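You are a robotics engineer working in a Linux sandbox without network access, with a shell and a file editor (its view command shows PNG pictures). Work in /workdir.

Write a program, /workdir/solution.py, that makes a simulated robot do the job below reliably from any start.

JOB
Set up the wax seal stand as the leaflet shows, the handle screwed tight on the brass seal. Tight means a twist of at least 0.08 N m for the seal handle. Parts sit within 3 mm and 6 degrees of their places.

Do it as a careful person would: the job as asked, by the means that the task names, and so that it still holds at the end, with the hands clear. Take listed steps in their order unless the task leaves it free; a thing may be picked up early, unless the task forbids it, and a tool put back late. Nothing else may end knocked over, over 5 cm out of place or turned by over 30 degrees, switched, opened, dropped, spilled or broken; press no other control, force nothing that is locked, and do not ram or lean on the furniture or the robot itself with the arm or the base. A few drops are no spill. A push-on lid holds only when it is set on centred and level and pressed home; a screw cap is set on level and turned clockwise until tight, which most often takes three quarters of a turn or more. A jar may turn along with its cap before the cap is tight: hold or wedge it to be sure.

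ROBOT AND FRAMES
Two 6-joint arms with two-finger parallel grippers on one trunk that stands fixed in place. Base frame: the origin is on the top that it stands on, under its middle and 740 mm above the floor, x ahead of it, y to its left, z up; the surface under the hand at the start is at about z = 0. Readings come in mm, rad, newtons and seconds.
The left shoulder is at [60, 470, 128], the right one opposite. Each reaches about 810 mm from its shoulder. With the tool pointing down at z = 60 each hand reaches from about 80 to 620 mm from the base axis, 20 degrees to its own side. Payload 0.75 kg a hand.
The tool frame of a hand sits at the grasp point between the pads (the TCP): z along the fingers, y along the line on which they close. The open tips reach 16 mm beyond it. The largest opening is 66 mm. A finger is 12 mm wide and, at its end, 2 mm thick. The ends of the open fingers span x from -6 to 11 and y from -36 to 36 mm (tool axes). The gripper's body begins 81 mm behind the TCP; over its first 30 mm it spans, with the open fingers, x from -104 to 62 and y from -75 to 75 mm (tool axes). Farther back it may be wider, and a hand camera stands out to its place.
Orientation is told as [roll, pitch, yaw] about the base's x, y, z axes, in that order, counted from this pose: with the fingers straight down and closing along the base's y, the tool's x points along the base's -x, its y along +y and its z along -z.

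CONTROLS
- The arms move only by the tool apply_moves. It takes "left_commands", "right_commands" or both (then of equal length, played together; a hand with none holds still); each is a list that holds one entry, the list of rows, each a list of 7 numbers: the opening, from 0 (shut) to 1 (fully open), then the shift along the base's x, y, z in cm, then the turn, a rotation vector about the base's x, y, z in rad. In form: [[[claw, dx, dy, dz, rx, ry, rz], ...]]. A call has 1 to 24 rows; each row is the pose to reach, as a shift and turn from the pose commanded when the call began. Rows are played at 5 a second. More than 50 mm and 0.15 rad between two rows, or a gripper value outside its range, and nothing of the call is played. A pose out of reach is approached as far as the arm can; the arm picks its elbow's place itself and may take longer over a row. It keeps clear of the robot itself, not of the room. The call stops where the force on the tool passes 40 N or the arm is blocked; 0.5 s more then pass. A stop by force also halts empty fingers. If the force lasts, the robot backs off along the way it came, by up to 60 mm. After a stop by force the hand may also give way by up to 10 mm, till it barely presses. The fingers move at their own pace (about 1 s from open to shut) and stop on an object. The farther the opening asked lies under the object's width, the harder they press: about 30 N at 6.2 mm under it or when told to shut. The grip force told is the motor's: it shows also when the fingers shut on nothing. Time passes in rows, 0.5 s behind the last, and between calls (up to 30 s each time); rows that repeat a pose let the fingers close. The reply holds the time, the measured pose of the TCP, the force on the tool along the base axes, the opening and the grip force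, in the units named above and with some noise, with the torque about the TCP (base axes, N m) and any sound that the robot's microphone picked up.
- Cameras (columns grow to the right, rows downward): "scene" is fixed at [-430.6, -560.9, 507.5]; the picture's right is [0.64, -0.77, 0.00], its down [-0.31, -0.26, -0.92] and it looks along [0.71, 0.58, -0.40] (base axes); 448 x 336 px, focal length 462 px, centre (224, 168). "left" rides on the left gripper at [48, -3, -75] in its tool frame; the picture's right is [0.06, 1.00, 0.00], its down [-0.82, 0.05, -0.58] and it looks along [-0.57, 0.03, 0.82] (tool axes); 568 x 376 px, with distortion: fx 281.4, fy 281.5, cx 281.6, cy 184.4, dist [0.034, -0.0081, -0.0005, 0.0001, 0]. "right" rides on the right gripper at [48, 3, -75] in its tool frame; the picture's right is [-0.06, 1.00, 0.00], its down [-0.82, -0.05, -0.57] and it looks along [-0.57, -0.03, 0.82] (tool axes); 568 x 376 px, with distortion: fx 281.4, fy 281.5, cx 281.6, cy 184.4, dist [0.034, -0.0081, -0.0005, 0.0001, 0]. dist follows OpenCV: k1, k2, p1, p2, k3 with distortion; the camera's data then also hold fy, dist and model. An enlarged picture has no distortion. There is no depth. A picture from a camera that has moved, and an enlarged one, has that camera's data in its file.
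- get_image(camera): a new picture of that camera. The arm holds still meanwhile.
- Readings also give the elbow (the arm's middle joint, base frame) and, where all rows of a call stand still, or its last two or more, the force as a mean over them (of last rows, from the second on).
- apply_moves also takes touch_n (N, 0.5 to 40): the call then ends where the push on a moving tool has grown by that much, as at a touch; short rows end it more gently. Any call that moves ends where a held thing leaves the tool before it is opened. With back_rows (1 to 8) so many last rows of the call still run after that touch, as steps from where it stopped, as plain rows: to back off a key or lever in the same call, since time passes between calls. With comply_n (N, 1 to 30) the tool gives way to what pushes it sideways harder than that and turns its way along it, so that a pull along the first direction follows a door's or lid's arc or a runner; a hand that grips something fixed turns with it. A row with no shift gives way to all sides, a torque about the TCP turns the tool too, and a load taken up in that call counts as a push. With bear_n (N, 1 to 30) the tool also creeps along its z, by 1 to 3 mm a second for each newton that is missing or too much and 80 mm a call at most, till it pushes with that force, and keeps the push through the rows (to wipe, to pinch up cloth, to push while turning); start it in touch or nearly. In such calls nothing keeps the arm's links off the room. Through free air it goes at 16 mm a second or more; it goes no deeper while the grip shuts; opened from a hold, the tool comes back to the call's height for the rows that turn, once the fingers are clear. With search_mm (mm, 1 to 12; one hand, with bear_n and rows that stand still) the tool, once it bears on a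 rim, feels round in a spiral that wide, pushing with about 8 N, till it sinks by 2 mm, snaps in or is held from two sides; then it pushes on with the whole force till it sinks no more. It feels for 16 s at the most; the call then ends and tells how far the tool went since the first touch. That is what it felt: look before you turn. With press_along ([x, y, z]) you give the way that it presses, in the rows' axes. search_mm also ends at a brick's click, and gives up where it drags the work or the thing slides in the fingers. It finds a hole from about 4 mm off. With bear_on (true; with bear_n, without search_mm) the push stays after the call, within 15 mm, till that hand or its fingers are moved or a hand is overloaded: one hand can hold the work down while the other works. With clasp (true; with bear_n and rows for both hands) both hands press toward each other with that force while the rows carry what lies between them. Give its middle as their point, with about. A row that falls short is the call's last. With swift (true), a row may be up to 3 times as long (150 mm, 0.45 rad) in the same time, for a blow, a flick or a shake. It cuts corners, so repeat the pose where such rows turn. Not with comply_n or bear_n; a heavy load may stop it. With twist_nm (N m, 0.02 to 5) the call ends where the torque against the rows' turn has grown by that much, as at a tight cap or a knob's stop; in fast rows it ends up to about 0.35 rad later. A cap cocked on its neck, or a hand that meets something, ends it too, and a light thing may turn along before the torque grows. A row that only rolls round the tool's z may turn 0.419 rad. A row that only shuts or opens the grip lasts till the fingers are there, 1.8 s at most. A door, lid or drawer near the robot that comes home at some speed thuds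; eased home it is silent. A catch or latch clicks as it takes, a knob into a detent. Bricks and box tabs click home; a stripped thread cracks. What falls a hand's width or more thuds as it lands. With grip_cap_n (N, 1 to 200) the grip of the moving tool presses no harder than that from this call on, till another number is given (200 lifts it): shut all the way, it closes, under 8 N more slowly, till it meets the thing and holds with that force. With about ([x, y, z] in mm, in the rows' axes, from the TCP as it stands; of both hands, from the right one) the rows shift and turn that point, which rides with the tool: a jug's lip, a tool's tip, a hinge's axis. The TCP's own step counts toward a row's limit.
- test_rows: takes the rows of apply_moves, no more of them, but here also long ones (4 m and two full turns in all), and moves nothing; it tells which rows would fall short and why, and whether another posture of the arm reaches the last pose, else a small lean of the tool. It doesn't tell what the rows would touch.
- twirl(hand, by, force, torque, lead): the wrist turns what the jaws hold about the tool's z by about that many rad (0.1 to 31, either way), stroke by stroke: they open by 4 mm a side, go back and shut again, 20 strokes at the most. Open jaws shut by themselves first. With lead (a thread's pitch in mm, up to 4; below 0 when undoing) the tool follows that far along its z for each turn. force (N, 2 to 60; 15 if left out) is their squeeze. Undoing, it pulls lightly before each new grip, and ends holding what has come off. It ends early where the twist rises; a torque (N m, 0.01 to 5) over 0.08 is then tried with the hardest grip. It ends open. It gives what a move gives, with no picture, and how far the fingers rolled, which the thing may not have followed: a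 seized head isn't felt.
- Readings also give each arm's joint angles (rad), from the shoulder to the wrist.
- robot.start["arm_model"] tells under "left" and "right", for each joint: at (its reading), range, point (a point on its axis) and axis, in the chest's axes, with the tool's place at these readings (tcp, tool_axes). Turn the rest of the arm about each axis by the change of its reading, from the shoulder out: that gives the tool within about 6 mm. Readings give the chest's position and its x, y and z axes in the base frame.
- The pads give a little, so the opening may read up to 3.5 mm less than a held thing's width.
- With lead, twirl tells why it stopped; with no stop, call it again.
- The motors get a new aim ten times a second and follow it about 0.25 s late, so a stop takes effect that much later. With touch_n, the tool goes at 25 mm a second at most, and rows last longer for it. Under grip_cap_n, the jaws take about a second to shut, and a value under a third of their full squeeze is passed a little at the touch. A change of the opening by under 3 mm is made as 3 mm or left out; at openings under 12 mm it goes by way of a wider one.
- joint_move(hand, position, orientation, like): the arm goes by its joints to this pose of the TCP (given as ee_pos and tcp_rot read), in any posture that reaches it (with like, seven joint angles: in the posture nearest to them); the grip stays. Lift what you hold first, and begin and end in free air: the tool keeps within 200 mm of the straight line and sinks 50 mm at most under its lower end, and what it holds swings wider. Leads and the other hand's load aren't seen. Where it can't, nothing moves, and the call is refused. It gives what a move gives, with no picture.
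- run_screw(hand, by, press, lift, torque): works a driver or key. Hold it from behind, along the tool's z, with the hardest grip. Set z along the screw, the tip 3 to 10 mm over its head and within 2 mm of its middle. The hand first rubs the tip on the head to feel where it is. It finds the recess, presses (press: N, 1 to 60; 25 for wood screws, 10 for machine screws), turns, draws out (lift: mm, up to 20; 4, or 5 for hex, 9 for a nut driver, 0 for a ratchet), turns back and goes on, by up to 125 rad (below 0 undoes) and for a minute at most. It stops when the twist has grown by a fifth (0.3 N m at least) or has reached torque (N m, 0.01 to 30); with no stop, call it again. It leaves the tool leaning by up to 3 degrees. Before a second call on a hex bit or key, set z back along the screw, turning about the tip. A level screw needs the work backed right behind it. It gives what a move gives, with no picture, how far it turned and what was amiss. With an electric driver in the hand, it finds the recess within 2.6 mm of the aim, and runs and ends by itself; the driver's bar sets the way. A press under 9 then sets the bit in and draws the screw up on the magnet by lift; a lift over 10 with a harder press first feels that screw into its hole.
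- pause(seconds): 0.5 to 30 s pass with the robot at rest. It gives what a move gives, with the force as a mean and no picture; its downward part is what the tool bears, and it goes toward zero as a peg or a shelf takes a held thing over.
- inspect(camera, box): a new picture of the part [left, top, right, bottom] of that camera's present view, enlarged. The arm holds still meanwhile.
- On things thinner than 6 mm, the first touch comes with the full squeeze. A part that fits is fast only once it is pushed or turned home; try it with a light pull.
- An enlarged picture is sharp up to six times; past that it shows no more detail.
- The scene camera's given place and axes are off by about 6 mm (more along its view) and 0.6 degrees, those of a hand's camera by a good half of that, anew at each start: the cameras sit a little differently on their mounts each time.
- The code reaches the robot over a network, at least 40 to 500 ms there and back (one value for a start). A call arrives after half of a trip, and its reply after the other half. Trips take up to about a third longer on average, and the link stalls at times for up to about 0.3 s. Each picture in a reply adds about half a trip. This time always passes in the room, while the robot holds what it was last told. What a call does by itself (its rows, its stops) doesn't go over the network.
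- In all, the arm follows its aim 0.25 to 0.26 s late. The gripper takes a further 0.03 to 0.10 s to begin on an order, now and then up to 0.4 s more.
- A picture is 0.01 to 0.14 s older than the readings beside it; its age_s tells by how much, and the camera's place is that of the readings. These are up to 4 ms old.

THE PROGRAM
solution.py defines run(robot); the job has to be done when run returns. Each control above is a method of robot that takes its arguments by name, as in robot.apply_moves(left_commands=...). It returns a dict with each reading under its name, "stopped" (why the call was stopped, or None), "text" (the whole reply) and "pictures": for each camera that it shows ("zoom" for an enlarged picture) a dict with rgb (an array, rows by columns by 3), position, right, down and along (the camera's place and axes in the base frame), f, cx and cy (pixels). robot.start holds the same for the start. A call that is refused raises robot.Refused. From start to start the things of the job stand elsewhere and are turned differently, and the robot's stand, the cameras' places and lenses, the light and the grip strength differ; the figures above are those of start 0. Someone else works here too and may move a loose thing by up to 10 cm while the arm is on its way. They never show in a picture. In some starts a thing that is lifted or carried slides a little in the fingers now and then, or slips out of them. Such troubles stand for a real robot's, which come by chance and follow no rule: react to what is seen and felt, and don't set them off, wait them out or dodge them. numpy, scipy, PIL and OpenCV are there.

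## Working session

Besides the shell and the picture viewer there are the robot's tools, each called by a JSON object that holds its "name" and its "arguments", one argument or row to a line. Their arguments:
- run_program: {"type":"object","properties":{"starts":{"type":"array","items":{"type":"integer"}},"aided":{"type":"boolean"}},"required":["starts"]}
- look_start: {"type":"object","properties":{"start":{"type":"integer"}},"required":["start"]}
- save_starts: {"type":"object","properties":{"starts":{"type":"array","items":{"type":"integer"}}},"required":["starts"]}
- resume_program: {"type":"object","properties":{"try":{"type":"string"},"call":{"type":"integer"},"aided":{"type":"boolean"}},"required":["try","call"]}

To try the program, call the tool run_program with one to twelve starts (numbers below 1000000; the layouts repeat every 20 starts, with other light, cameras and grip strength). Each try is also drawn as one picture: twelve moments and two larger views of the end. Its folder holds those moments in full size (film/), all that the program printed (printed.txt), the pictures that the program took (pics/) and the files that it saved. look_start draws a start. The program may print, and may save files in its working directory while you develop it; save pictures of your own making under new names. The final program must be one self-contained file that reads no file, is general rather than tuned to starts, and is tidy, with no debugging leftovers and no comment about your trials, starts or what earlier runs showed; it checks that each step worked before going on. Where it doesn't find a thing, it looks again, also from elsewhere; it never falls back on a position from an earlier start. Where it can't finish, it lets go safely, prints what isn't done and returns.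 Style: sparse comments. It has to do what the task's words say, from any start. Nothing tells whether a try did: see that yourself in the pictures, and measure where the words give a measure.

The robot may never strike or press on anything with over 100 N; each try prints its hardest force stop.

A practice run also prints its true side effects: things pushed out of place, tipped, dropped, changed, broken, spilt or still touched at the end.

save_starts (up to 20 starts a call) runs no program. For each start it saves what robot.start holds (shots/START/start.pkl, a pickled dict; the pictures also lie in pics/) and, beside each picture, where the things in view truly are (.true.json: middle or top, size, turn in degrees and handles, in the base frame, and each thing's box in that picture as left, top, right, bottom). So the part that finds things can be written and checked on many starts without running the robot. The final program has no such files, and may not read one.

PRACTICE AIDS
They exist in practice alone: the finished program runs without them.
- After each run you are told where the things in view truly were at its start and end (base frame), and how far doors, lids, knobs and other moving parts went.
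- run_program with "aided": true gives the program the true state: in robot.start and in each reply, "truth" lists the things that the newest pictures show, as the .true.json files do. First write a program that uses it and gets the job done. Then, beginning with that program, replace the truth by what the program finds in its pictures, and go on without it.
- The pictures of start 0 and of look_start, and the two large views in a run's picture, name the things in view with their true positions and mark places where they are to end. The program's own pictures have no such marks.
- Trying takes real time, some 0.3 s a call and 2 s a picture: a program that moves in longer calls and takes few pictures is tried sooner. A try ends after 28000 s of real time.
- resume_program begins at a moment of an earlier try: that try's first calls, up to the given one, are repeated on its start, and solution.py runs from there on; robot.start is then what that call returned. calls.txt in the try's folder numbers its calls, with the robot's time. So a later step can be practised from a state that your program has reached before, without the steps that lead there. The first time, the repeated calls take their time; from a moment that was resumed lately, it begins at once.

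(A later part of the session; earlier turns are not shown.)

```bash
cd /workdir; cat src/d_parts.py
```

```text
# How far a part may lie from a guess: shifts in mm, turns in rad.
LOOSE = [10, 10, 4, 0.15, 0.15, 0.3]
FREE_MAT = np.array([0, -180, MAT_Z])


def ring(radius, z, at=(0, 0), count=32):
    a = np.arange(count) * 2 * np.pi / count
    return np.c_[at[0] + radius * np.cos(a), at[1] + radius * np.sin(a), np.full(count, float(z))]


def turned(*profile, at=(0, 0), count=32):
    return np.concatenate([ring(radius, z, at, count) for radius, z in profile])


def square(half, z):
    return np.array([[half, half, z], [-half, half, z], [-half, -half, z], [half, -half, z]], float)


def outward(loop):
    normals = unit((np.roll(loop, -1, 0) - loop)[:, ::-1] * [1, -1])
    return normals * np.sign(((loop - loop.mean(0)) * normals).sum())


def beyond(uv, loop):
    """How far the points lie outside a convex loop."""
    return ((uv[:, None] - loop) * outward(loop)).sum(-1).max(1)


def find_edges(view, uv, normals, colours, reach):
    """Offset along each normal to the likeliest edge, its clearness, and whether the colour ends there."""
    step = max(0.5, reach / 25)
    t = np.arange(-reach - 4 * step, reach + 4.1 * step, step)
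    line = uv[:, None] + normals[:, None] * t[:, None]
    beside = normals[:, None, ::-1] * [1.5, -1.5]
    tones = sum(view.sample(view.tones, line + k * beside) for k in (-1, 0, 1)) / 3
    slope = norm(tones[:, 3:] - tones[:, :-3])
    own = np.take_along_axis(view.pick(view.colours, line), colours[:, None, None], 2)[..., 0]
    ends = cv2.blur(own[:, :-7] - own[:, 7:], (3, 1))
    left, here, right = slope[:, 1:-3], slope[:, 2:-2], slope[:, 3:-1]
    t = t[3:-4] + step / 2
    score = np.minimum(here, 1.5 + 0.1 * here) * (0.3 + np.maximum(ends, -0.2)) * np.exp(-1.5 * (t / reach) ** 2)
    score *= (here >= left) & (here >= right) & view.shows(line[:, 3:-4])
    best = np.arange(len(uv)), score.argmax(1)
    shift = 0.5 * (left - right)[best] / np.minimum((left - 2 * here + right)[best], -1e-6)
    return t[best[1]] + step * shift, np.minimum(here[best], 1) * (score[best] > 0), ends[best]


def tilt(pose):
    return angle(pose.R[..., 2], Z)


class Shape:
    """Convex pieces and rims (closed lines on its top or bottom), each with the colour inside it."""

    def __init__(self, pieces, rims=(), counts=lambda points: True, window=()):
        self.pieces, self.rims, self.counts, self.window = pieces, list(rims), counts, window
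        self.points = np.concatenate([points for points, _ in pieces or rims])
        inner = [points + share * (np.roll(points, len(points) * k // 4, 0) - points)
                 for points, _ in pieces for share, k in ((0.25, 1), (0.5, 1), (0.75, 1), (0.3, 2), (0.5, 2))]
        self.body = np.concatenate([self.points] + inner)
        self.middle = (self.points.min(0) + self.points.max(0)) / 2

    def outline(self, view, pose, count=160):
        """Points of the shape on its outlines in the view, their normals there, and the colours inside."""
        loops = []
        for points, colour in self.pieces:
            uv = view.project(pose(points))
            hull = cv2.convexHull(uv.astype(np.float32), returnPoints=False)[:, 0]
            loops.append((points[hull], uv[hull], colour))
        height = (view.cam.p - pose(self.middle[None])[0]) @ pose.R[:, 2]
        loops += [(points, view.project(pose(points)), colour) for points, colour in self.rims
                  if (height > 20 if points[0, 2] >= self.middle[2] else height < -20)]
        sides = [norm(np.roll(uv, -1, 0) - uv) + 1e-6 for _, uv, _ in loops]
        normals = [outward(uv) for _, uv, _ in loops]
        spacing, found = sum(side.sum() for side in sides) / count, []
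        for k, (points, uv, colour) in enumerate(loops):
            ends = np.cumsum(sides[k])
            s = np.arange(spacing / 2, ends[-1], spacing)
            j = np.searchsorted(ends, s)
            back = ((ends[j] - s) / sides[k][j])[:, None]
            points = points[j] * back + np.roll(points, -1, 0)[j] * (1 - back)
            uv = view.project(pose(points))
            keep = view.shows(uv) & self.counts(view.frame(pose(points)))
            if k < len(self.pieces):
                free = [beyond(uv, loop[1]) > 1 for loop in loops[:k] + loops[k + 1:len(self.pieces)]]
                through = [beyond(uv, view.project(pose(rim))) < -1.5 for rim in self.window]
                keep &= np.all(free, 0) | (np.all(through, 0) if through else False)
            found.append(np.c_[points, normals[k][j], np.full(len(j), colour)][keep])
        found = np.concatenate(found)
        return found[:, :3], found[:, 3:5], found[:, 5].astype(int)

    def fit(self, views, guess, sd, reaches=(5, 4, 3, 2, 1.4, 1, 0.7), resting=False):
        """The pose that lays the outlines on the pictures' edges, and the share of them that it explains."""
        pose, hold = guess, np.diag(1 / np.array(sd, float) ** 2)
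        start = guess(self.middle[None])[0]
        for reach in reaches:
            middle = pose(self.middle[None])[0]
            info, pull = hold.copy(), hold @ np.r_[start - middle, pose.to(guess)[3:]]
            hits = total = 0
            for view in views:
                points, normals, colours = self.outline(view, pose)
                if len(points) < 8:
                    continue
                points = pose(points)
                uv, scale = view.project(points), view.f / norm(middle - view.cam.p)
                pixels = max(reach * scale, 2)
                miss, clear, ends = find_edges(view, uv, normals, colours, pixels)
                g = np.stack([((view.project(points + 0.01 * e) - uv) * normals).sum(1) * 100 for e in np.eye(3)], 1)
                J = np.c_[g, np.cross(points - middle, g)]
                w = clear * (0.5 + np.maximum(ends, 0)) / (1 + (2 * miss / pixels) ** 2) ** 2
                w /= 4 * (0.5 + (0.1 * pixels) ** 2 + (0.15 * scale) ** 2)
                info, pull = info + (J.T * w) @ J, pull + (J.T * w) @ miss
                hits += (clear * (0.6 + 0.4 * (ends > 0.25)) * (np.abs(miss) < 0.6 + 0.3 * scale)).sum()
                total += len(miss)
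            if resting:
                points = pose(self.body)
                lowest, above = points[(points[:, 2] - ground_level(points, 1.5)).argmin()], self.lowest(pose)
                J = np.r_[Z, np.cross(lowest - middle, Z)]
                w = 4 / (1 + (above / (reach if above > 0 else max(reach, 4))) ** 2) ** 2
                info, pull = info + w * np.outer(J, J), pull - w * J * above
            step = np.linalg.solve(info, pull)
            pose = Pose(middle + step[:3], rot(step[3:])) @ Pose(pose.p - middle, pose.R)
        return pose, hits / (total + 20)


class Rest:
    """A way in which a part can lie, pitched by so many degrees with a point of its axis over the origin.

    It is spotted from afar by its `blob`: colour, radius and height. The ends of a `long` one
    may lie at different heights.
    """

    def __init__(self, pitch, blob, yaws, over=0, long=False, roll=0):
        self.pose = Pose(R=rot(Y * pitch * DEG) @ rot(Z * roll * DEG)) @ Pose(-Z * over)
        self.blob, self.yaws, self.long = blob, yaws, long


class Part(Shape):
    """A loose part. It looks the same after a turn of `repeat` degrees about its axis; a `mark` tells its top."""

    def __init__(self, name, pieces, rims, repeat, rests, window=(), mark=None):
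        super().__init__(pieces, rims, lambda points: STAND.distance(points) > 0.3, window)
        self.name, self.repeat, self.rests, self.mark = name, repeat * DEG, rests, mark

    def lowest(self, poses):
        """Height of the lowest point over the ground."""
        points = poses(self.body)
        return (points[..., 2] - ground_level(points, 1.5)).min(-1)

    def dropped(self, poses):
        return poses.moved(np.multiply.outer(-self.lowest(poses), Z))

    def laid(self, rest, spot, yaw):
        """The pose in which it settles at this spot."""
        pitches = np.arange(-12, 21, 2) if rest.long else np.zeros(1)
        poses = Pose([*spot, 0], rot(Z * yaw * DEG)) @ Pose(np.outer(0 * pitches, Z), rot(np.outer(pitches * DEG, Y)))
        poses = self.dropped(poses @ rest.pose)
        return poses[poses(self.middle[None])[:, 0, 2].argmin()]

    def on_mat(self, rests):
        return [self.laid(rest, FREE_MAT[:2], 0) for rest in rests]

    def rolled(self, pose):
        """The same pose of a part that does not stand level, with its x axis pointing downmost."""
        if abs(pose.R[2, 2]) > 0.99 or self is SPOON:
            return pose
        roll = np.arctan2(-pose.R[2, 1], -pose.R[2, 0])
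        return pose @ Pose(R=rot(Z * self.repeat * np.round(roll / self.repeat)))

    def guesses(self, rest, spot):
        """Poses in which it could lie with its blob over this spot."""
        poses = [self.laid(rest, spot, yaw) for yaw in rest.yaws]
        for middle, half in ((MAT_MID, MAT_HALF), (0, STAND_HALF)):
            beyond = np.abs(spot - middle) - half
            k = beyond.argmax()
            if abs(beyond[k] - 3) < 12 and not rest.long:
                tip = np.cross(Z, np.eye(3)[k] * np.sign(spot - middle)[k]) * 20 * DEG
                poses += [self.dropped(pose.moved(turn=tip)) for pose in poses]
        return poses

    def spots(self, rest, views, count):
        """Places where the views show a blob of its colour and size."""
        colour, radius, height = rest.blob
        cells = np.moveaxis(np.mgrid[-250:201:2.5, -440:441:2.5], 0, -1)
        points = np.concatenate([cells, ground_level(cells)[..., None] + height], -1)
        sums, weights = np.zeros((2,) + cells.shape[:2])
        for view in views:
            uv, ray = view.project(points), points - view.cam.p
            w = view.shows(uv) * (ray[..., 2] / norm(ray)) ** 4 * (300 / np.maximum(norm(ray), 200)) ** 2
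            sums, weights = sums + w * view.pick(view.colours[..., colour], uv), weights + w
        seen = sums / (weights + 0.05) * (np.abs(cells) > STAND_HALF).any(-1) ** (colour == PALE)
        r = norm(np.moveaxis(np.mgrid[-16:17, -16:17], 0, -1)) * 2.5
        inside, around = r <= radius, (r > radius + 3) & (r < radius + 11)
        score = cv2.filter2D(seen, -1, inside / inside.sum() - 1.5 * around / around.sum())
        peaks = (score >= cv2.dilate(score, np.ones((9, 9)))) & (score > 0.1)
        return cells[peaks][np.argsort(-score[peaks])[:count]]

    def tint(self, views, pose):
        """How well the colours within its outline agree."""
        sums = count = 0
        for view in views:
            for points, colour in self.pieces + self.rims[:1]:
                uv = view.project(pose(0.3 * points.mean(0) + 0.7 * points)[::max(len(points) // 12, 1)])
                seen = view.pick(view.colours, uv[view.shows(uv)])
                glare = 0.25 * seen[:, PALE] * (colour in (GOLD, COPPER))
                sums, count = sums + (seen[:, colour] + glare).sum(), count + len(seen)
        return sums / (count + 3)

    def apart(self, a, b):
        """How far its shape in one pose stands off that in the other."""
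        return norm(a(self.points)[:, None] - b(self.points)).min(1).max()

    def shown(self, view, pose):
        return view.shows(view.project(pose(self.points))).mean()

    def best_views(self, views, pose, count):
        worth = [self.shown(view, pose) ** 2 * view.f / norm(view.cam.p - pose.p) for view in views]
        return [views[k] for k in np.argsort(worth)[::-1][:count] if worth[k] > 0.4 * max(worth)]

    def follow(self, views, guess, sd=LOOSE, reaches=(5, 4, 3, 2, 1.4, 1, 0.7)):
        """Its pose near the guess, level if it seems to lie so, and how well that fits."""
        pose, share = self.fit(views, guess, sd, reaches, True)
        pose = self.rolled(pose)
        for rest in self.rests:
            up = pose.R @ rest.pose.R[2]
            if not rest.long and angle(up, Z) < 16 * DEG:
                middle, turn = pose(self.middle[None])[0], unit(np.cross(up, Z)) * angle(up, Z)
                level = self.dropped(Pose(middle, rot(turn)) @ pose.moved(-middle))
                borne = ground_level(middle, 2) >= ground_level(level(self.points), 1.5).max()
                if borne and abs(level.p[2] - pose.p[2]) < 4:
                    flat = self.fit(views, level, [5, 5, 0.1, 0.002, 0.002, 0.2], (3, 2, 1.4, 1, 0.7))
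                    pose, share = flat if flat[1] > share - 0.12 else (pose, share)
                break
        return pose, share * min(0.3 + 3 * self.tint(views, pose), 1) * self.marked(views, pose)

    def marked(self, views, pose):
        """How far the enlarged views bear out that its top is where the pose has it."""
        return self.mark([view for view in views if view.f > 500], pose) if self.mark else 1

    def measure(self, views, guess):
        """Its pose in close views. Unless it clearly lies the usual way up, all others are tried."""
        fits = [self.follow(views, guess)]
        pose, share = fits[0]
        if share < 0.62 or angle(pose.R @ self.rests[0].pose.R[2], Z) > 35 * DEG:
            middle, dice = pose(self.middle[None])[0], np.random.default_rng(0)
            for rest in self.rests:
                for yaw in np.arange(0, 360, 12) * DEG:
                    R = rot(dice.normal(0, [0.2, 0.2, 0.01])) @ rot(Z * yaw) @ rest.pose.R
                    other = self.dropped(Pose(middle + dice.normal(0, 2, 3), R) @ Pose(-self.middle))
                    other, score = self.follow(views, other, [10, 10, 6, 0.3, 0.3, 0.3], (8, 6, 5, 4, 3, 2, 1.4, 1, 0.7))
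                    fits.append((other, score - 0.04))
        return max(fits, key=lambda fit: fit[1])

    def find_at(self, views, rest, spot):
        guesses = self.guesses(rest, spot)
        near = self.best_views(views, guesses[0], 3)
        guesses.sort(key=lambda pose: -self.tint(near, pose))
        fits = [self.follow(near, guess, LOOSE, (8, 6, 5, 4, 3, 2, 1.4, 1)) for guess in guesses[:3 if rest.long else 6]]
        return max(fits, key=lambda fit: fit[1])

    def find(self, views, toppled=False):
        """Its likeliest pose in the views, or None, and the share of its outline that fits."""
        fits = [(None, 0)]
        for rest in self.rests if toppled else self.rests[:1]:
            spots = self.spots(rest, views, 4)
            for spot in list(spots) + [spot + step for spot in spots[:2] for step in ring(8, 0, count=5)[:, :2]]:
                fits.append(self.find_at(views, rest, spot))
                if fits[-1][1] > 0.55:
                    break
        return max(fits, key=lambda fit: fit[1])


def shows_wick(view, face):
    scale, shade = view.f / norm(view.cam.p - face.p), np.log(view.rgb.mean(2) + 10)
    dots = np.abs(cv2.GaussianBlur(shade, (0, 0), 0.35 * scale) - cv2.GaussianBlur(shade, (0, 0), 0.9 * scale))
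    inner = view.pick(dots, view.project(face(turned(*[(r / 2, z) for r in range(1, 6) for z in (15, 17)]))))
    outer = view.pick(dots, view.project(face(turned(*[(r, 15) for r in range(6, 13)]))))
    return inner.max() > 4 * np.percentile(outer, 90) + 0.012


def wick_mark(views, pose):
    """The wick shows as a dot on the tea light's top, and there is none on its bottom."""
    verdicts = []
    for view in views:
        side = unit(view.cam.p - pose.p - 8 * pose.R[:, 2]) @ pose.R[:, 2]
        if abs(side) > 0.2:
            face = pose if side > 0 else pose @ Pose(Z * 16, rot(X * np.pi))
            verdicts.append(1 if shows_wick(view, face) == (side > 0) else 0.3)
    return max(verdicts, default=1 if tilt(pose) < 45 * DEG else 0.96)


def stud_mark(views, pose):
    views = [view for view in views if angle(view.cam.p - pose.p, pose.R[:, 2]) < 65 * DEG]
    if not views:
        return 1 if tilt(pose) < 45 * DEG else 0.88
    return min(0.3 + 2.5 * STUD.fit(views, pose, [0.5] * 3 + [0.01] * 3, (1, 0.7, 0.5))[1], 1)


STUD = Shape([(turned((4, 17.5), (4, 24), (3, 25)), GOLD)], [(ring(3, 25), GOLD)])
LEGS = 25.5 * np.array([[1, 0], [0, 1], [-1, 0], [0, -1]])
SQUARE_POCKET = np.array([0, -68, 0])
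TEA_LIGHT = Part(
    "tea light", [(turned((18.05, 0), (19.05, 1), (19.05, 15.9)), PALE)],
    [(ring(19.1, 15.9), PALE), (ring(18.05, 0), PALE)], 1,
    [Rest(0, (PALE, 18, 16), [0]), Rest(180, (PALE, 18, 16), [0]), Rest(90, (PALE, 13, 25), range(0, 360, 15), 8)],
    mark=wick_mark)
STOVE = Part(
    "stove", [(turned((29.05, 41), (29.05, 53)), COPPER)]
    + [(turned((1.8, 0.2), (2.42, 1.2), (2.42, 41), at=at, count=12), COPPER) for at in LEGS],
    [(ring(29.05, 53), COPPER), (ring(15, 53), DARK)], 90,
    [Rest(0, (COPPER, 28, 53), range(0, 90, 15)), Rest(180, (COPPER, 28, 12), range(0, 90, 15)),
     Rest(78, (COPPER, 18, 32), range(0, 360, 10), 45, True, 45)], window=[ring(15, 53), ring(15, 48)])
SPOON = Part(
    "spoon", [(turned((9.9, -12.8), (15.6, -6.4), (17.6, 0)), GOLD),
              (turned((1.6, 19), (1.6, 45), count=12)[:, [2, 0, 1]], GOLD),
              (turned((4.8, 45), (6.25, 49), (6.25, 101), (3.8, 105))[:, [2, 0, 1]], BROWN)],
    [(ring(15.8, 0), WAX)], 360,
    [Rest(0, (WAX, 15, 14), range(0, 360, 5), 0, True), Rest(180, (GOLD, 16, 8), range(0, 360, 5), 0, True)])
SEAL = Part(
    "seal", [(np.r_[square(11, 0), square(12.05, 1), square(12.05, 17)], GOLD), (turned((4, 17), (4, 24), (3, 25)), GOLD)],
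    [(square(12.05, 17), GOLD)], 90,
    [Rest(0, (GOLD, 13, 14), [0, 30, 60]), Rest(90, (GOLD, 13, 16), range(0, 360, 20), 10),
     Rest(139, (GOLD, 13, 16), range(0, 360, 20), 9)], mark=stud_mark)
HANDLE = Part(
    "handle", [(turned((8, 0), (8, 12)), GOLD), (turned((8, 12), (7, 28.4)), BROWN),
               (turned((7, 28.4), (13, 46), (13, 62), (7, 69)), BROWN)], [], 1,
    [Rest(90, (BROWN, 13, 13), range(0, 360, 10), 51, True), Rest(0, (BROWN, 13, 55), [0])])
PARTS = [TEA_LIGHT, STOVE, SPOON, SEAL, HANDLE]
STAND_TOP = Shape([], [(ring(3.1, STAND_Z, at, 16), DARK) for at in LEGS]
                  + [(ring(19.65, STAND_Z), GREY), (square(12.5, STAND_Z) + SQUARE_POCKET, GREY),
                     (square(1, STAND_Z) * [*STAND_HALF, 1], PALE)])
FINGERTIPS = Shape([(points, DARK) for points in finger_points(FULL_OPENING, FINGER[[0, 3]])],
                   counts=lambda points: points[:, 2] > -6)
```

```bash
cd /workdir; sed -n 1,330p src/f_job.py
```

```text
class Fitting:
    """How a part is held and where it goes.

    It is `width` wide between the fingers. The `seating` grasps put it in place, the `turning` ones
    only lay it elsewhere or another way up. It meets its seat `entry` above its goal, with this much
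    `slack`, and any of the `turns` about the vertical will do there. It is aimed `drop` above its goal.
    """

    def __init__(self, width, seating, turning, goal, entry, slack, turns, drop=0.0):
        self.width, self.entry, self.slack, self.drop = width, entry, slack, drop
        self.seating = len(seating)
        self.grasps = Pose.stack([grasp for grasp, _ in seating + turning])
        self.costs = np.array([cost for _, cost in seating + turning])
        self.goals = Pose.stack([goal.moved(turn=Z * turn * DEG) for turn in turns])


def grasps_at(spot, depth, yaws, leans, cost=0, level=True, pad=3.0, roll=0):
    """Grasps with the fingertips that deep beyond the spot, each with its cost; `level` ones should not lean."""
    found = [(rot(X * roll * DEG) @ facing(yaw * DEG, lean * DEG), cost + level * (lean / 12) ** 2)
             for yaw in yaws for lean in leans]
    return [(Pose(spot - axes @ [pad, 0, FINGER[0, 0] - depth], axes), cost) for axes, cost in found]


def turning_grasps(spot, depth, yaws, leans, cost=0):
    return grasps_at(spot, depth, yaws, [side * lean for lean in leans for side in (1, -1)], cost, False)


LEANS, AROUND, SQUARELY = range(-24, 25, 12), range(0, 360, 20), range(0, 360, 90)
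SEAL_HOME = SQUARE_POCKET + Z * POCKET_Z
# The thread's length, the turn of one stroke, and the twist aimed at beyond the wrist's friction.
THREAD, STROKE, TIGHT = 5.0, 2.5, 0.15
FITTINGS = {
    TEA_LIGHT: Fitting(
        38, grasps_at(Z * 10, 4.8, AROUND, LEANS) + grasps_at(Z * 12, 4, AROUND, LEANS, 4),
        turning_grasps(Z * 8.5, 4.5, [0, 180], [36, 45, 54, 90, 126, 135, 144])
        + grasps_at(Z * 4, 4, range(0, 360, 45), [180], level=False),
        Pose(Z * POCKET_Z), 7, 0.55, range(0, 360, 40), 2.5),
    STOVE: Fitting(
        58, grasps_at(Z * 47, 17, SQUARELY, LEANS)
        + grasps_at(Z * 47, 17, [yaw for yaw in range(0, 360, 15) if yaw % 90], LEANS, 1),
        turning_grasps(Z * 47, 12, range(0, 360, 15), [42])
        + turning_grasps(Z * 45, 4.5, range(45, 360, 90), [80, 122, 134, 180]),
        Pose(Z * POCKET_Z), 7, 0.55, SQUARELY),
    SPOON: Fitting(
        12.5, [grasp for x, cost in ((56, 0), (50, 1), (63, 2), (94, 8))
               for grasp in grasps_at(X * x, 6, [180], range(-30, 31, 6), cost)],
        [grasp for x in (56, 70, 82, 95) for roll in (0, -18, 18)
         for grasp in grasps_at(X * x, 6 - abs(roll) / 7, [0, 180], LEANS, x / 20, roll=roll)]
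        + [grasp for x in (66, 80) for grasp in turning_grasps(X * x, 4, [0, 180], [122, 130, 138, 160, 180])],
        Pose([0, 0, 82.3], rot(Z * 90 * DEG)), 11, 0.7, [0]),
    SEAL: Fitting(
        24, grasps_at(Z * 10, 5.3, SQUARELY, LEANS) + grasps_at(Z * 12, 4, SQUARELY, LEANS, 6),
        turning_grasps(Z * 9, 5, SQUARELY, [35, 45, 55, 90, 115, 135]),
        Pose(SEAL_HOME), 7, 0.5, SQUARELY, 3),
    HANDLE: Fitting(
        26, grasps_at(Z * 54, 14, range(0, 360, 30), [0], pad=0),
        grasps_at(Z * 54, 10, [0, 180], [-108, -96, -84, -72, -66, -60, -54, -48, -42, 50, 72, 90, 108], level=False)
        + grasps_at(Z * 54, 6, [-20, 20, 160, 200], [-108, -90, -72, -54, 72, 90, 108], 2, level=False),
        Pose(SEAL_HOME + Z * (17 + THREAD)), 3, 0.6, range(0, 360, 30)),
}
# An overturned spoon is stood on its bowl like this, and falls the right way up.
STEEP = Rest(-64, None, [])
# Height of the first lift, height in the end, and share of the way toward free air.
WAYS_OUT = [(0, 0, 0), (47, 47, 0), (60, 60, 0), (74, 74, 0), (100, 100, 0), (47, 74, 0.4), (74, 74, 0.4), (130, 130, 0),
            (47, 105, 0.7), (105, 105, 0.4), (105, 105, 0.9), (150, 150, 0.6)]
SURVEY = [(80, 220, 20), (-100, 230, 170), (-80, 70, 120), (90, 50, 40)]
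LOOKOUTS = [(-60, 200, 80), (80, 170, 80), (-90, 60, 60), (90, 40, 110), (-20, 330, 90), (-170, 170, 110), (120, 330, 20),
            (-150, 300, 130), (170, 140, 30)]
SPARE_SPOTS = [(x, side * y) for side in (1, -1) for x, y in ((-40, 160), (20, 200), (75, 150), (90, 45))]


def backed(pose, distance):
    """The pose drawn back along its own z."""
    return pose @ Pose(-Z * distance)


class Job:
    def __init__(self, robot):
        self.robot = robot
        self.arms = [Arm(robot, "left"), Arm(robot, "right")]
        self.places, self.seated, self.tight = {}, {}, False
        self.stand = Pose()
        self.held = self.hold = self.carrier = None
        self.failures = {part: np.zeros((2, 1, len(FITTINGS[part].costs))) for part in PARTS}
        self.choice = None

    # Moving about

    def other(self, arm):
        return self.arms[arm is self.arms[0]]

    def room(self, arm, without=None):
        blocks = GROUND + [STAND, LEAFLET] + FORK + PEG_AND_REST + [block.at(arm.base()) for block in ROBOT]
        return blocks + [block.at(pose) for part, pose in self.places.items() if part is not without for block in BULK[part]]

    def airspace(self, arm):
        """What to pass over, wherever the loose parts may have been put meanwhile."""
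        blocks = self.room(arm, self.held) + [LOW_PARTS]
        if STOVE not in self.seated and self.held is not STOVE:
            middle = self.places[STOVE].p * [1, 1, 0] if STOVE in self.places else np.zeros(3)
            blocks.append(drum(middle, 130 if STOVE in self.places else 600, 62))
        return blocks

    def ways_out(self, arm, q, blocks, load):
        """Joint waypoints that lift the hand and draw it toward free air, each way with its clearance."""
        tool, balls, ways = arm.tool(q), hand_balls(arm.width), []
        lowest = (tool(balls[:, :3])[:, 2] - balls[:, 3]).min()
        lowest = lowest if load is None else min(lowest, tool(load)[:, 2].min())
        inward, steps = (np.array([-10, arm.sign * 130, 0]) - tool.p) * [1, 1, 0], np.arange(1, 5)[:, None] / 4
        for first, level, pull in WAYS_OUT:
            lift, end = Z * max(first - lowest, 0), Z * max(level - lowest, 0) + pull * inward
            shifts = np.r_[steps * lift, lift + steps * (end - lift)]
            qs, ok = arm.solve(Pose(tool.p + shifts, np.broadcast_to(tool.R, (8, 3, 3))), q)
            if ok.all():
                ways.append((qs, clearance(arm, qs[3:], blocks, arm.width, self.other(arm), load).min()))
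        return [way for way in ways if way[1] > 2]

    def route(self, arm, start, goal):
        """Legs of joint waypoints that lift the hand, swing it over and lower it, or None."""
        load = self.hold(self.held.points[::3]) if self.held and arm is self.carrier else None
        blocks, best = self.airspace(arm), (0, None)
        outs, backs = (self.ways_out(arm, q, blocks, load) for q in (start, goal))
        for i, k in sorted(np.ndindex(len(outs), len(backs)), key=lambda pair: sum(pair) + max(pair)):
            (out, first), (back, last) = outs[i], backs[k]
            if min(first, last) > best[0] + 2:
                swing = clearance(arm, np.linspace(out[-1], back[-1], 30), blocks, arm.width, self.other(arm), load)
                least = min(first, last, swing.min())
                if least > best[0] + 2:
                    best = least, [out, back[-1:], np.r_[back[::-1], [goal]]]
                if least > 9:
                    break
        return best[1]

    def travel(self, arm, goal):
        legs = self.route(arm, arm.q, goal)
        if legs is None:
            via = arm.solve(arm.base() @ Pose([290, arm.sign * 160, 200], facing(-arm.sign)))[0]
            via[5] = (arm.q[5] + goal[5]) / 2
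            first, second = self.route(arm, arm.q, via), self.route(arm, via, goal)
            if first is None or second is None:
                raise Blocked("there is no free way for the %s arm" % arm.side)
            legs = first + second
        for leg in legs:
            if np.abs(leg[-1] - arm.q).max() > 0.02:
                steps = [q for q, before in zip(leg, np.r_[[arm.q], leg]) if np.abs(q - before).max() > 1e-3]
                check(arm.follow(steps, 20 if self.held else 30))

    def park(self, arm):
        q = arm.solve(arm.base() @ Pose([320, arm.sign * 400, 230], facing(-0.3 * arm.sign)))[0]
        if np.abs(q - arm.q).max() > 0.1:
            self.travel(arm, q)

    def aim(self, arm, point, distance, yaw, slant):
        """Points the hand's camera at the point, as nearly from the given side and slant as it can."""
        self.park(self.other(arm))
        options = np.array([(a, lean, far) for a in range(0, 360, 15) for lean in range(-30, 31, 15) for far in (1, 1.25)])
        axes = rot(Z * options[:, :1] * DEG) @ rot(Y * options[:, 1:2] * DEG) @ DOWN
        cams = Pose(0 * options, axes) @ arm.camera_mount()
        sight = cams.R @ unit(np.array([0, -0.28, 1]))
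        q, ok = arm.solve(Pose(point - sight * distance * options[:, 2:] - cams.p, axes))
        ok &= clearance(arm, q, self.airspace(arm), FULL_OPENING, self.other(arm)) > 14
        cost = np.abs(angle(sight, -Z) / DEG - slant) / 10 + np.abs((options[:, 0] - yaw + 180) % 360 - 180) / 40
        cost += 3 * options[:, 2] + 4 * np.maximum(np.abs(q[:, 0]) - 1.8, 0)
        for goal in q[ok][np.argsort(cost[ok])[:5]]:
            with suppress(Blocked):
                self.travel(arm, goal)
                return arm.fix(arm.look())
        return None

    # Finding things

    def find_mat(self, arm):
        for x, y, z, yaw, lean in ((250, 170, 210, 60, 20), (230, 190, 170, 75, 25), (280, 200, 240, 90, 25),
                                   (220, 170, 190, 30, 25), (260, 170, 150, 90, 5)):
            pose = arm.base() @ Pose([x, arm.sign * y, z], facing(-arm.sign * yaw * DEG, lean * DEG))
            check(arm.follow([arm.solve(pose)[0]]))
            view = arm.look()
            read, fix = view.cam, fix_on_mat(view, True, True)
            view.cam = fix[0] if fix else read
            offset = stand_offset(view) if fix else None
            if offset is not None:
                arm.cal[18:20] = arm.cal_mean[18:20] = (view.cam.p - offset - read.p)[:2]
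                arm.fixes.append((view.q, view.cam.moved(-offset), fix[1]))
                arm.calibrate()
                return view
        raise Trouble("the mat was not found")

    def survey(self):
        first = [self.find_mat(arm) for arm in self.arms]
        views = []
        for arm, view in zip(self.arms, first):
            own = [view] + [self.aim(arm, [x, arm.sign * y, 10], 290, -arm.sign * yaw, 15) for x, y, yaw in SURVEY]
            more = (self.aim(arm, [x, arm.sign * y, 10], 290, -arm.sign * yaw, 15) for x, y, yaw in LOOKOUTS[::-1])
            own = [view for view in own if view]
            while not arm.find_fingers(own):
                own.append(next(filter(None, more), None))
                if own[-1] is None:
                    raise Trouble("the fingertips were not found in the %s camera" % arm.side)
            for view in own:
                arm.place_view(view)
            views += own
        for part in PARTS:
            pose, share = part.find(views)
            if share > 0.45:
                self.places[part] = pose
        for part in PARTS:
            if part not in self.places:
                with suppress(Lost):
                    self.search(part)

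    def search(self, part, near=None):
        """Looks all over the table for a part, beginning where it was last."""
        self.places.pop(part, None)
        spots = [(x, side * y, -side * yaw) for x, y, yaw in LOOKOUTS for side in (1, -1)]
        if near is not None:
            spots = [(*near[:2], -np.sign(near[1]) * 90)] + sorted(spots, key=lambda spot: norm(spot[:2] - near[:2]))
        for x, y, yaw in spots:
            view = self.aim(self.arms[int(y < 0)], [x, y, 10], 270, yaw, 22)
            pose, share = part.find([view], True) if view else (None, 0)
            if share > 0.5:
                self.places[part] = pose
                return
        raise Lost("the %s was not found" % part.name)

    def notice(self, view):
        """Takes note of loose parts that the view shows in new places. Returns whether there are any."""
        moved = False
        for part, pose in list(self.places.items()):
            if part in self.seated or part is self.held:
                continue
            now, share = part.follow([view], pose) if part.shown(view, pose) > 0.5 else (None, 0)
            if share < 0.6:
                now, share = max((now, share), part.find([view]), key=lambda fit: fit[1])
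            if share > 0.55 and part.shown(view, now) > 0.6 and part.apart(now, pose) > 5:
                self.places[part], moved = now, True
        return moved

    # Planning

    def efforts(self, arm, part, places, grasps):
        """Joint angles and effort (infinite where it cannot be done) for each place with each grasp."""
        tools = places[:, None] @ grasps
        qs, efforts = np.zeros(tools.p.shape[:2] + (6,)), np.full(tools.p.shape[:2], np.inf)
        index = np.argwhere((tools.R[..., 2, 2] < -0.24) & (np.abs(tools.R[..., 2, 1]) < 0.5))
        if len(index) == 0:
            return qs, efforts
        blocks, width = self.room(arm, part), min(FITTINGS[part].width + 8, FULL_OPENING)
        raised = [block for block in blocks if block not in GROUND + [STAND]]
        q, (bend, least) = None, np.full((2, len(index)), np.inf)
        for back, lift in ((0, 0), (45, 0), (0, 45)):
            near, ok = arm.solve(backed(tools[tuple(index.T)], back).moved(Z * lift), q)
            if not ok.any():
                return qs, efforts
            index, q, near = index[ok], (near if q is None else q)[ok], near[ok]
            bend = np.minimum(bend[ok], near[:, 2])
            least = np.minimum(least[ok], clearance(arm, near, raised, width) - 0.08 * (back + lift))
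        least = np.minimum(least, clearance(arm, q, GROUND + [STAND], width) * 3 + 3)
        limit = np.minimum(q - arm.limits[:, 0], arm.limits[:, 1] - q).min(-1)
        effort = 0.15 / np.maximum(limit, 0.05) + 8 / np.maximum(least, 0.5) + 0.25 / np.maximum(bend - 0.45, 0.05) ** 2
        effort += q[:, 3] ** 2 + 0.3 / q[:, 4] + 8 * tools.R[(*index.T, 2, 1)] ** 2
        qs[tuple(index.T)], efforts[tuple(index.T)] = q, np.where(least > 1, effort, np.inf)
        return qs, efforts

    def spare_places(self, part, lying):
        """Poses in which the part could be put down on free parts of the mat, lying in one of these ways."""
        lying = [pose.moved(-pose(part.middle[None])[0] * [1, 1, 0]) for pose in lying]
        poses = Pose.stack([Pose([*spot, 0], rot(Z * yaw * DEG)) @ pose
                            for spot in SPARE_SPOTS for yaw in range(0, 360, 30) for pose in lying])
        points = poses(part.points[::3])
        blocks = [block for block in self.room(self.arms[0], part) if block not in GROUND]
        return poses[(gap(points, blocks).min(-1) > 20) & (ground_level(points, 5) > 0).all(-1)]

    def plan(self, part, toward=None):
        """The part's next move on the easiest way to its seat, or toward a rest; None if there is none."""
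        def either_arm(places, grasps):
            return (np.array(column) for column in zip(*[self.efforts(arm, part, places, grasps) for arm in self.arms]))

        fitting = FITTINGS[part]
        q_start, start = either_arm(Pose.stack([self.places[part]]), fitting.grasps)
        start += 5 * self.failures[part]
        if part is SPOON and tilt(self.places[part]) > 90 * DEG:
            toward = STEEP
        if toward:
            places = self.spare_places(part, part.on_mat([toward]))
            q_end, end = either_arm(places, fitting.grasps)
        else:
            places = fitting.goals
            q_end, end = either_arm(self.stand @ places.moved(Z * fitting.drop), fitting.grasps[:fitting.seating])
        best, spare = (np.inf, None), None
        for moves in range(1, 5):
            count = end.shape[2]
            swing = np.abs(q_end - q_start[:, :, :count]).sum(-1)
            total = start[..., :count] + fitting.costs[:count] + end + 0.3 * swing
            side, place, grasp = np.unravel_index(total.argmin(), total.shape)
            if total.min() < best[0]:
                best = total.min(), (self.arms[side], fitting.grasps[grasp], places[place], moves == 1 and not toward)
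                self.choice = part, (side, 0, grasp)
            if best[0] < 16 * moves or not np.isfinite(start).any():
                break
            if spare is None:
                places = self.spare_places(part, part.on_mat(part.rests))
                q_end, spare = either_arm(places, fitting.grasps)
            onward = (spare[..., :count] + fitting.costs[:count] + end.min(1, keepdims=True)).min((0, 2))
            end = spare + onward[:, None] + 6
        return best[1]

    # Taking parts

    def reach_for(self, part):
        """Brings a hand over the part, measuring it from two sides. Returns the plan for it."""
        for _ in range(7):
            if part not in self.places:
                self.search(part)
            plan = self.plan(part)
            arm = plan[0] if plan else self.arms[int(self.places[part].p[1] < 0)]
            if arm.opening < FULL_OPENING:
                check(arm.grip(FULL_OPENING))
            pose = self.places[part]
            middle, sight = pose(part.middle[None])[0], (pose @ plan[1]).R @ -X if plan else X
            yaw = np.arctan2(sight[1], sight[0]) / DEG
            aside = self.aim(arm, middle, 190, yaw + 70, 30)
            if aside and self.notice(aside):
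                continue
            if plan:
                self.travel(arm, arm.solve(backed(pose @ plan[1], 45))[0])
            near = arm.fix(arm.look()) if plan else self.aim(arm, middle, 150, yaw - 20, 20)
            if near and self.notice(near):
                continue
```

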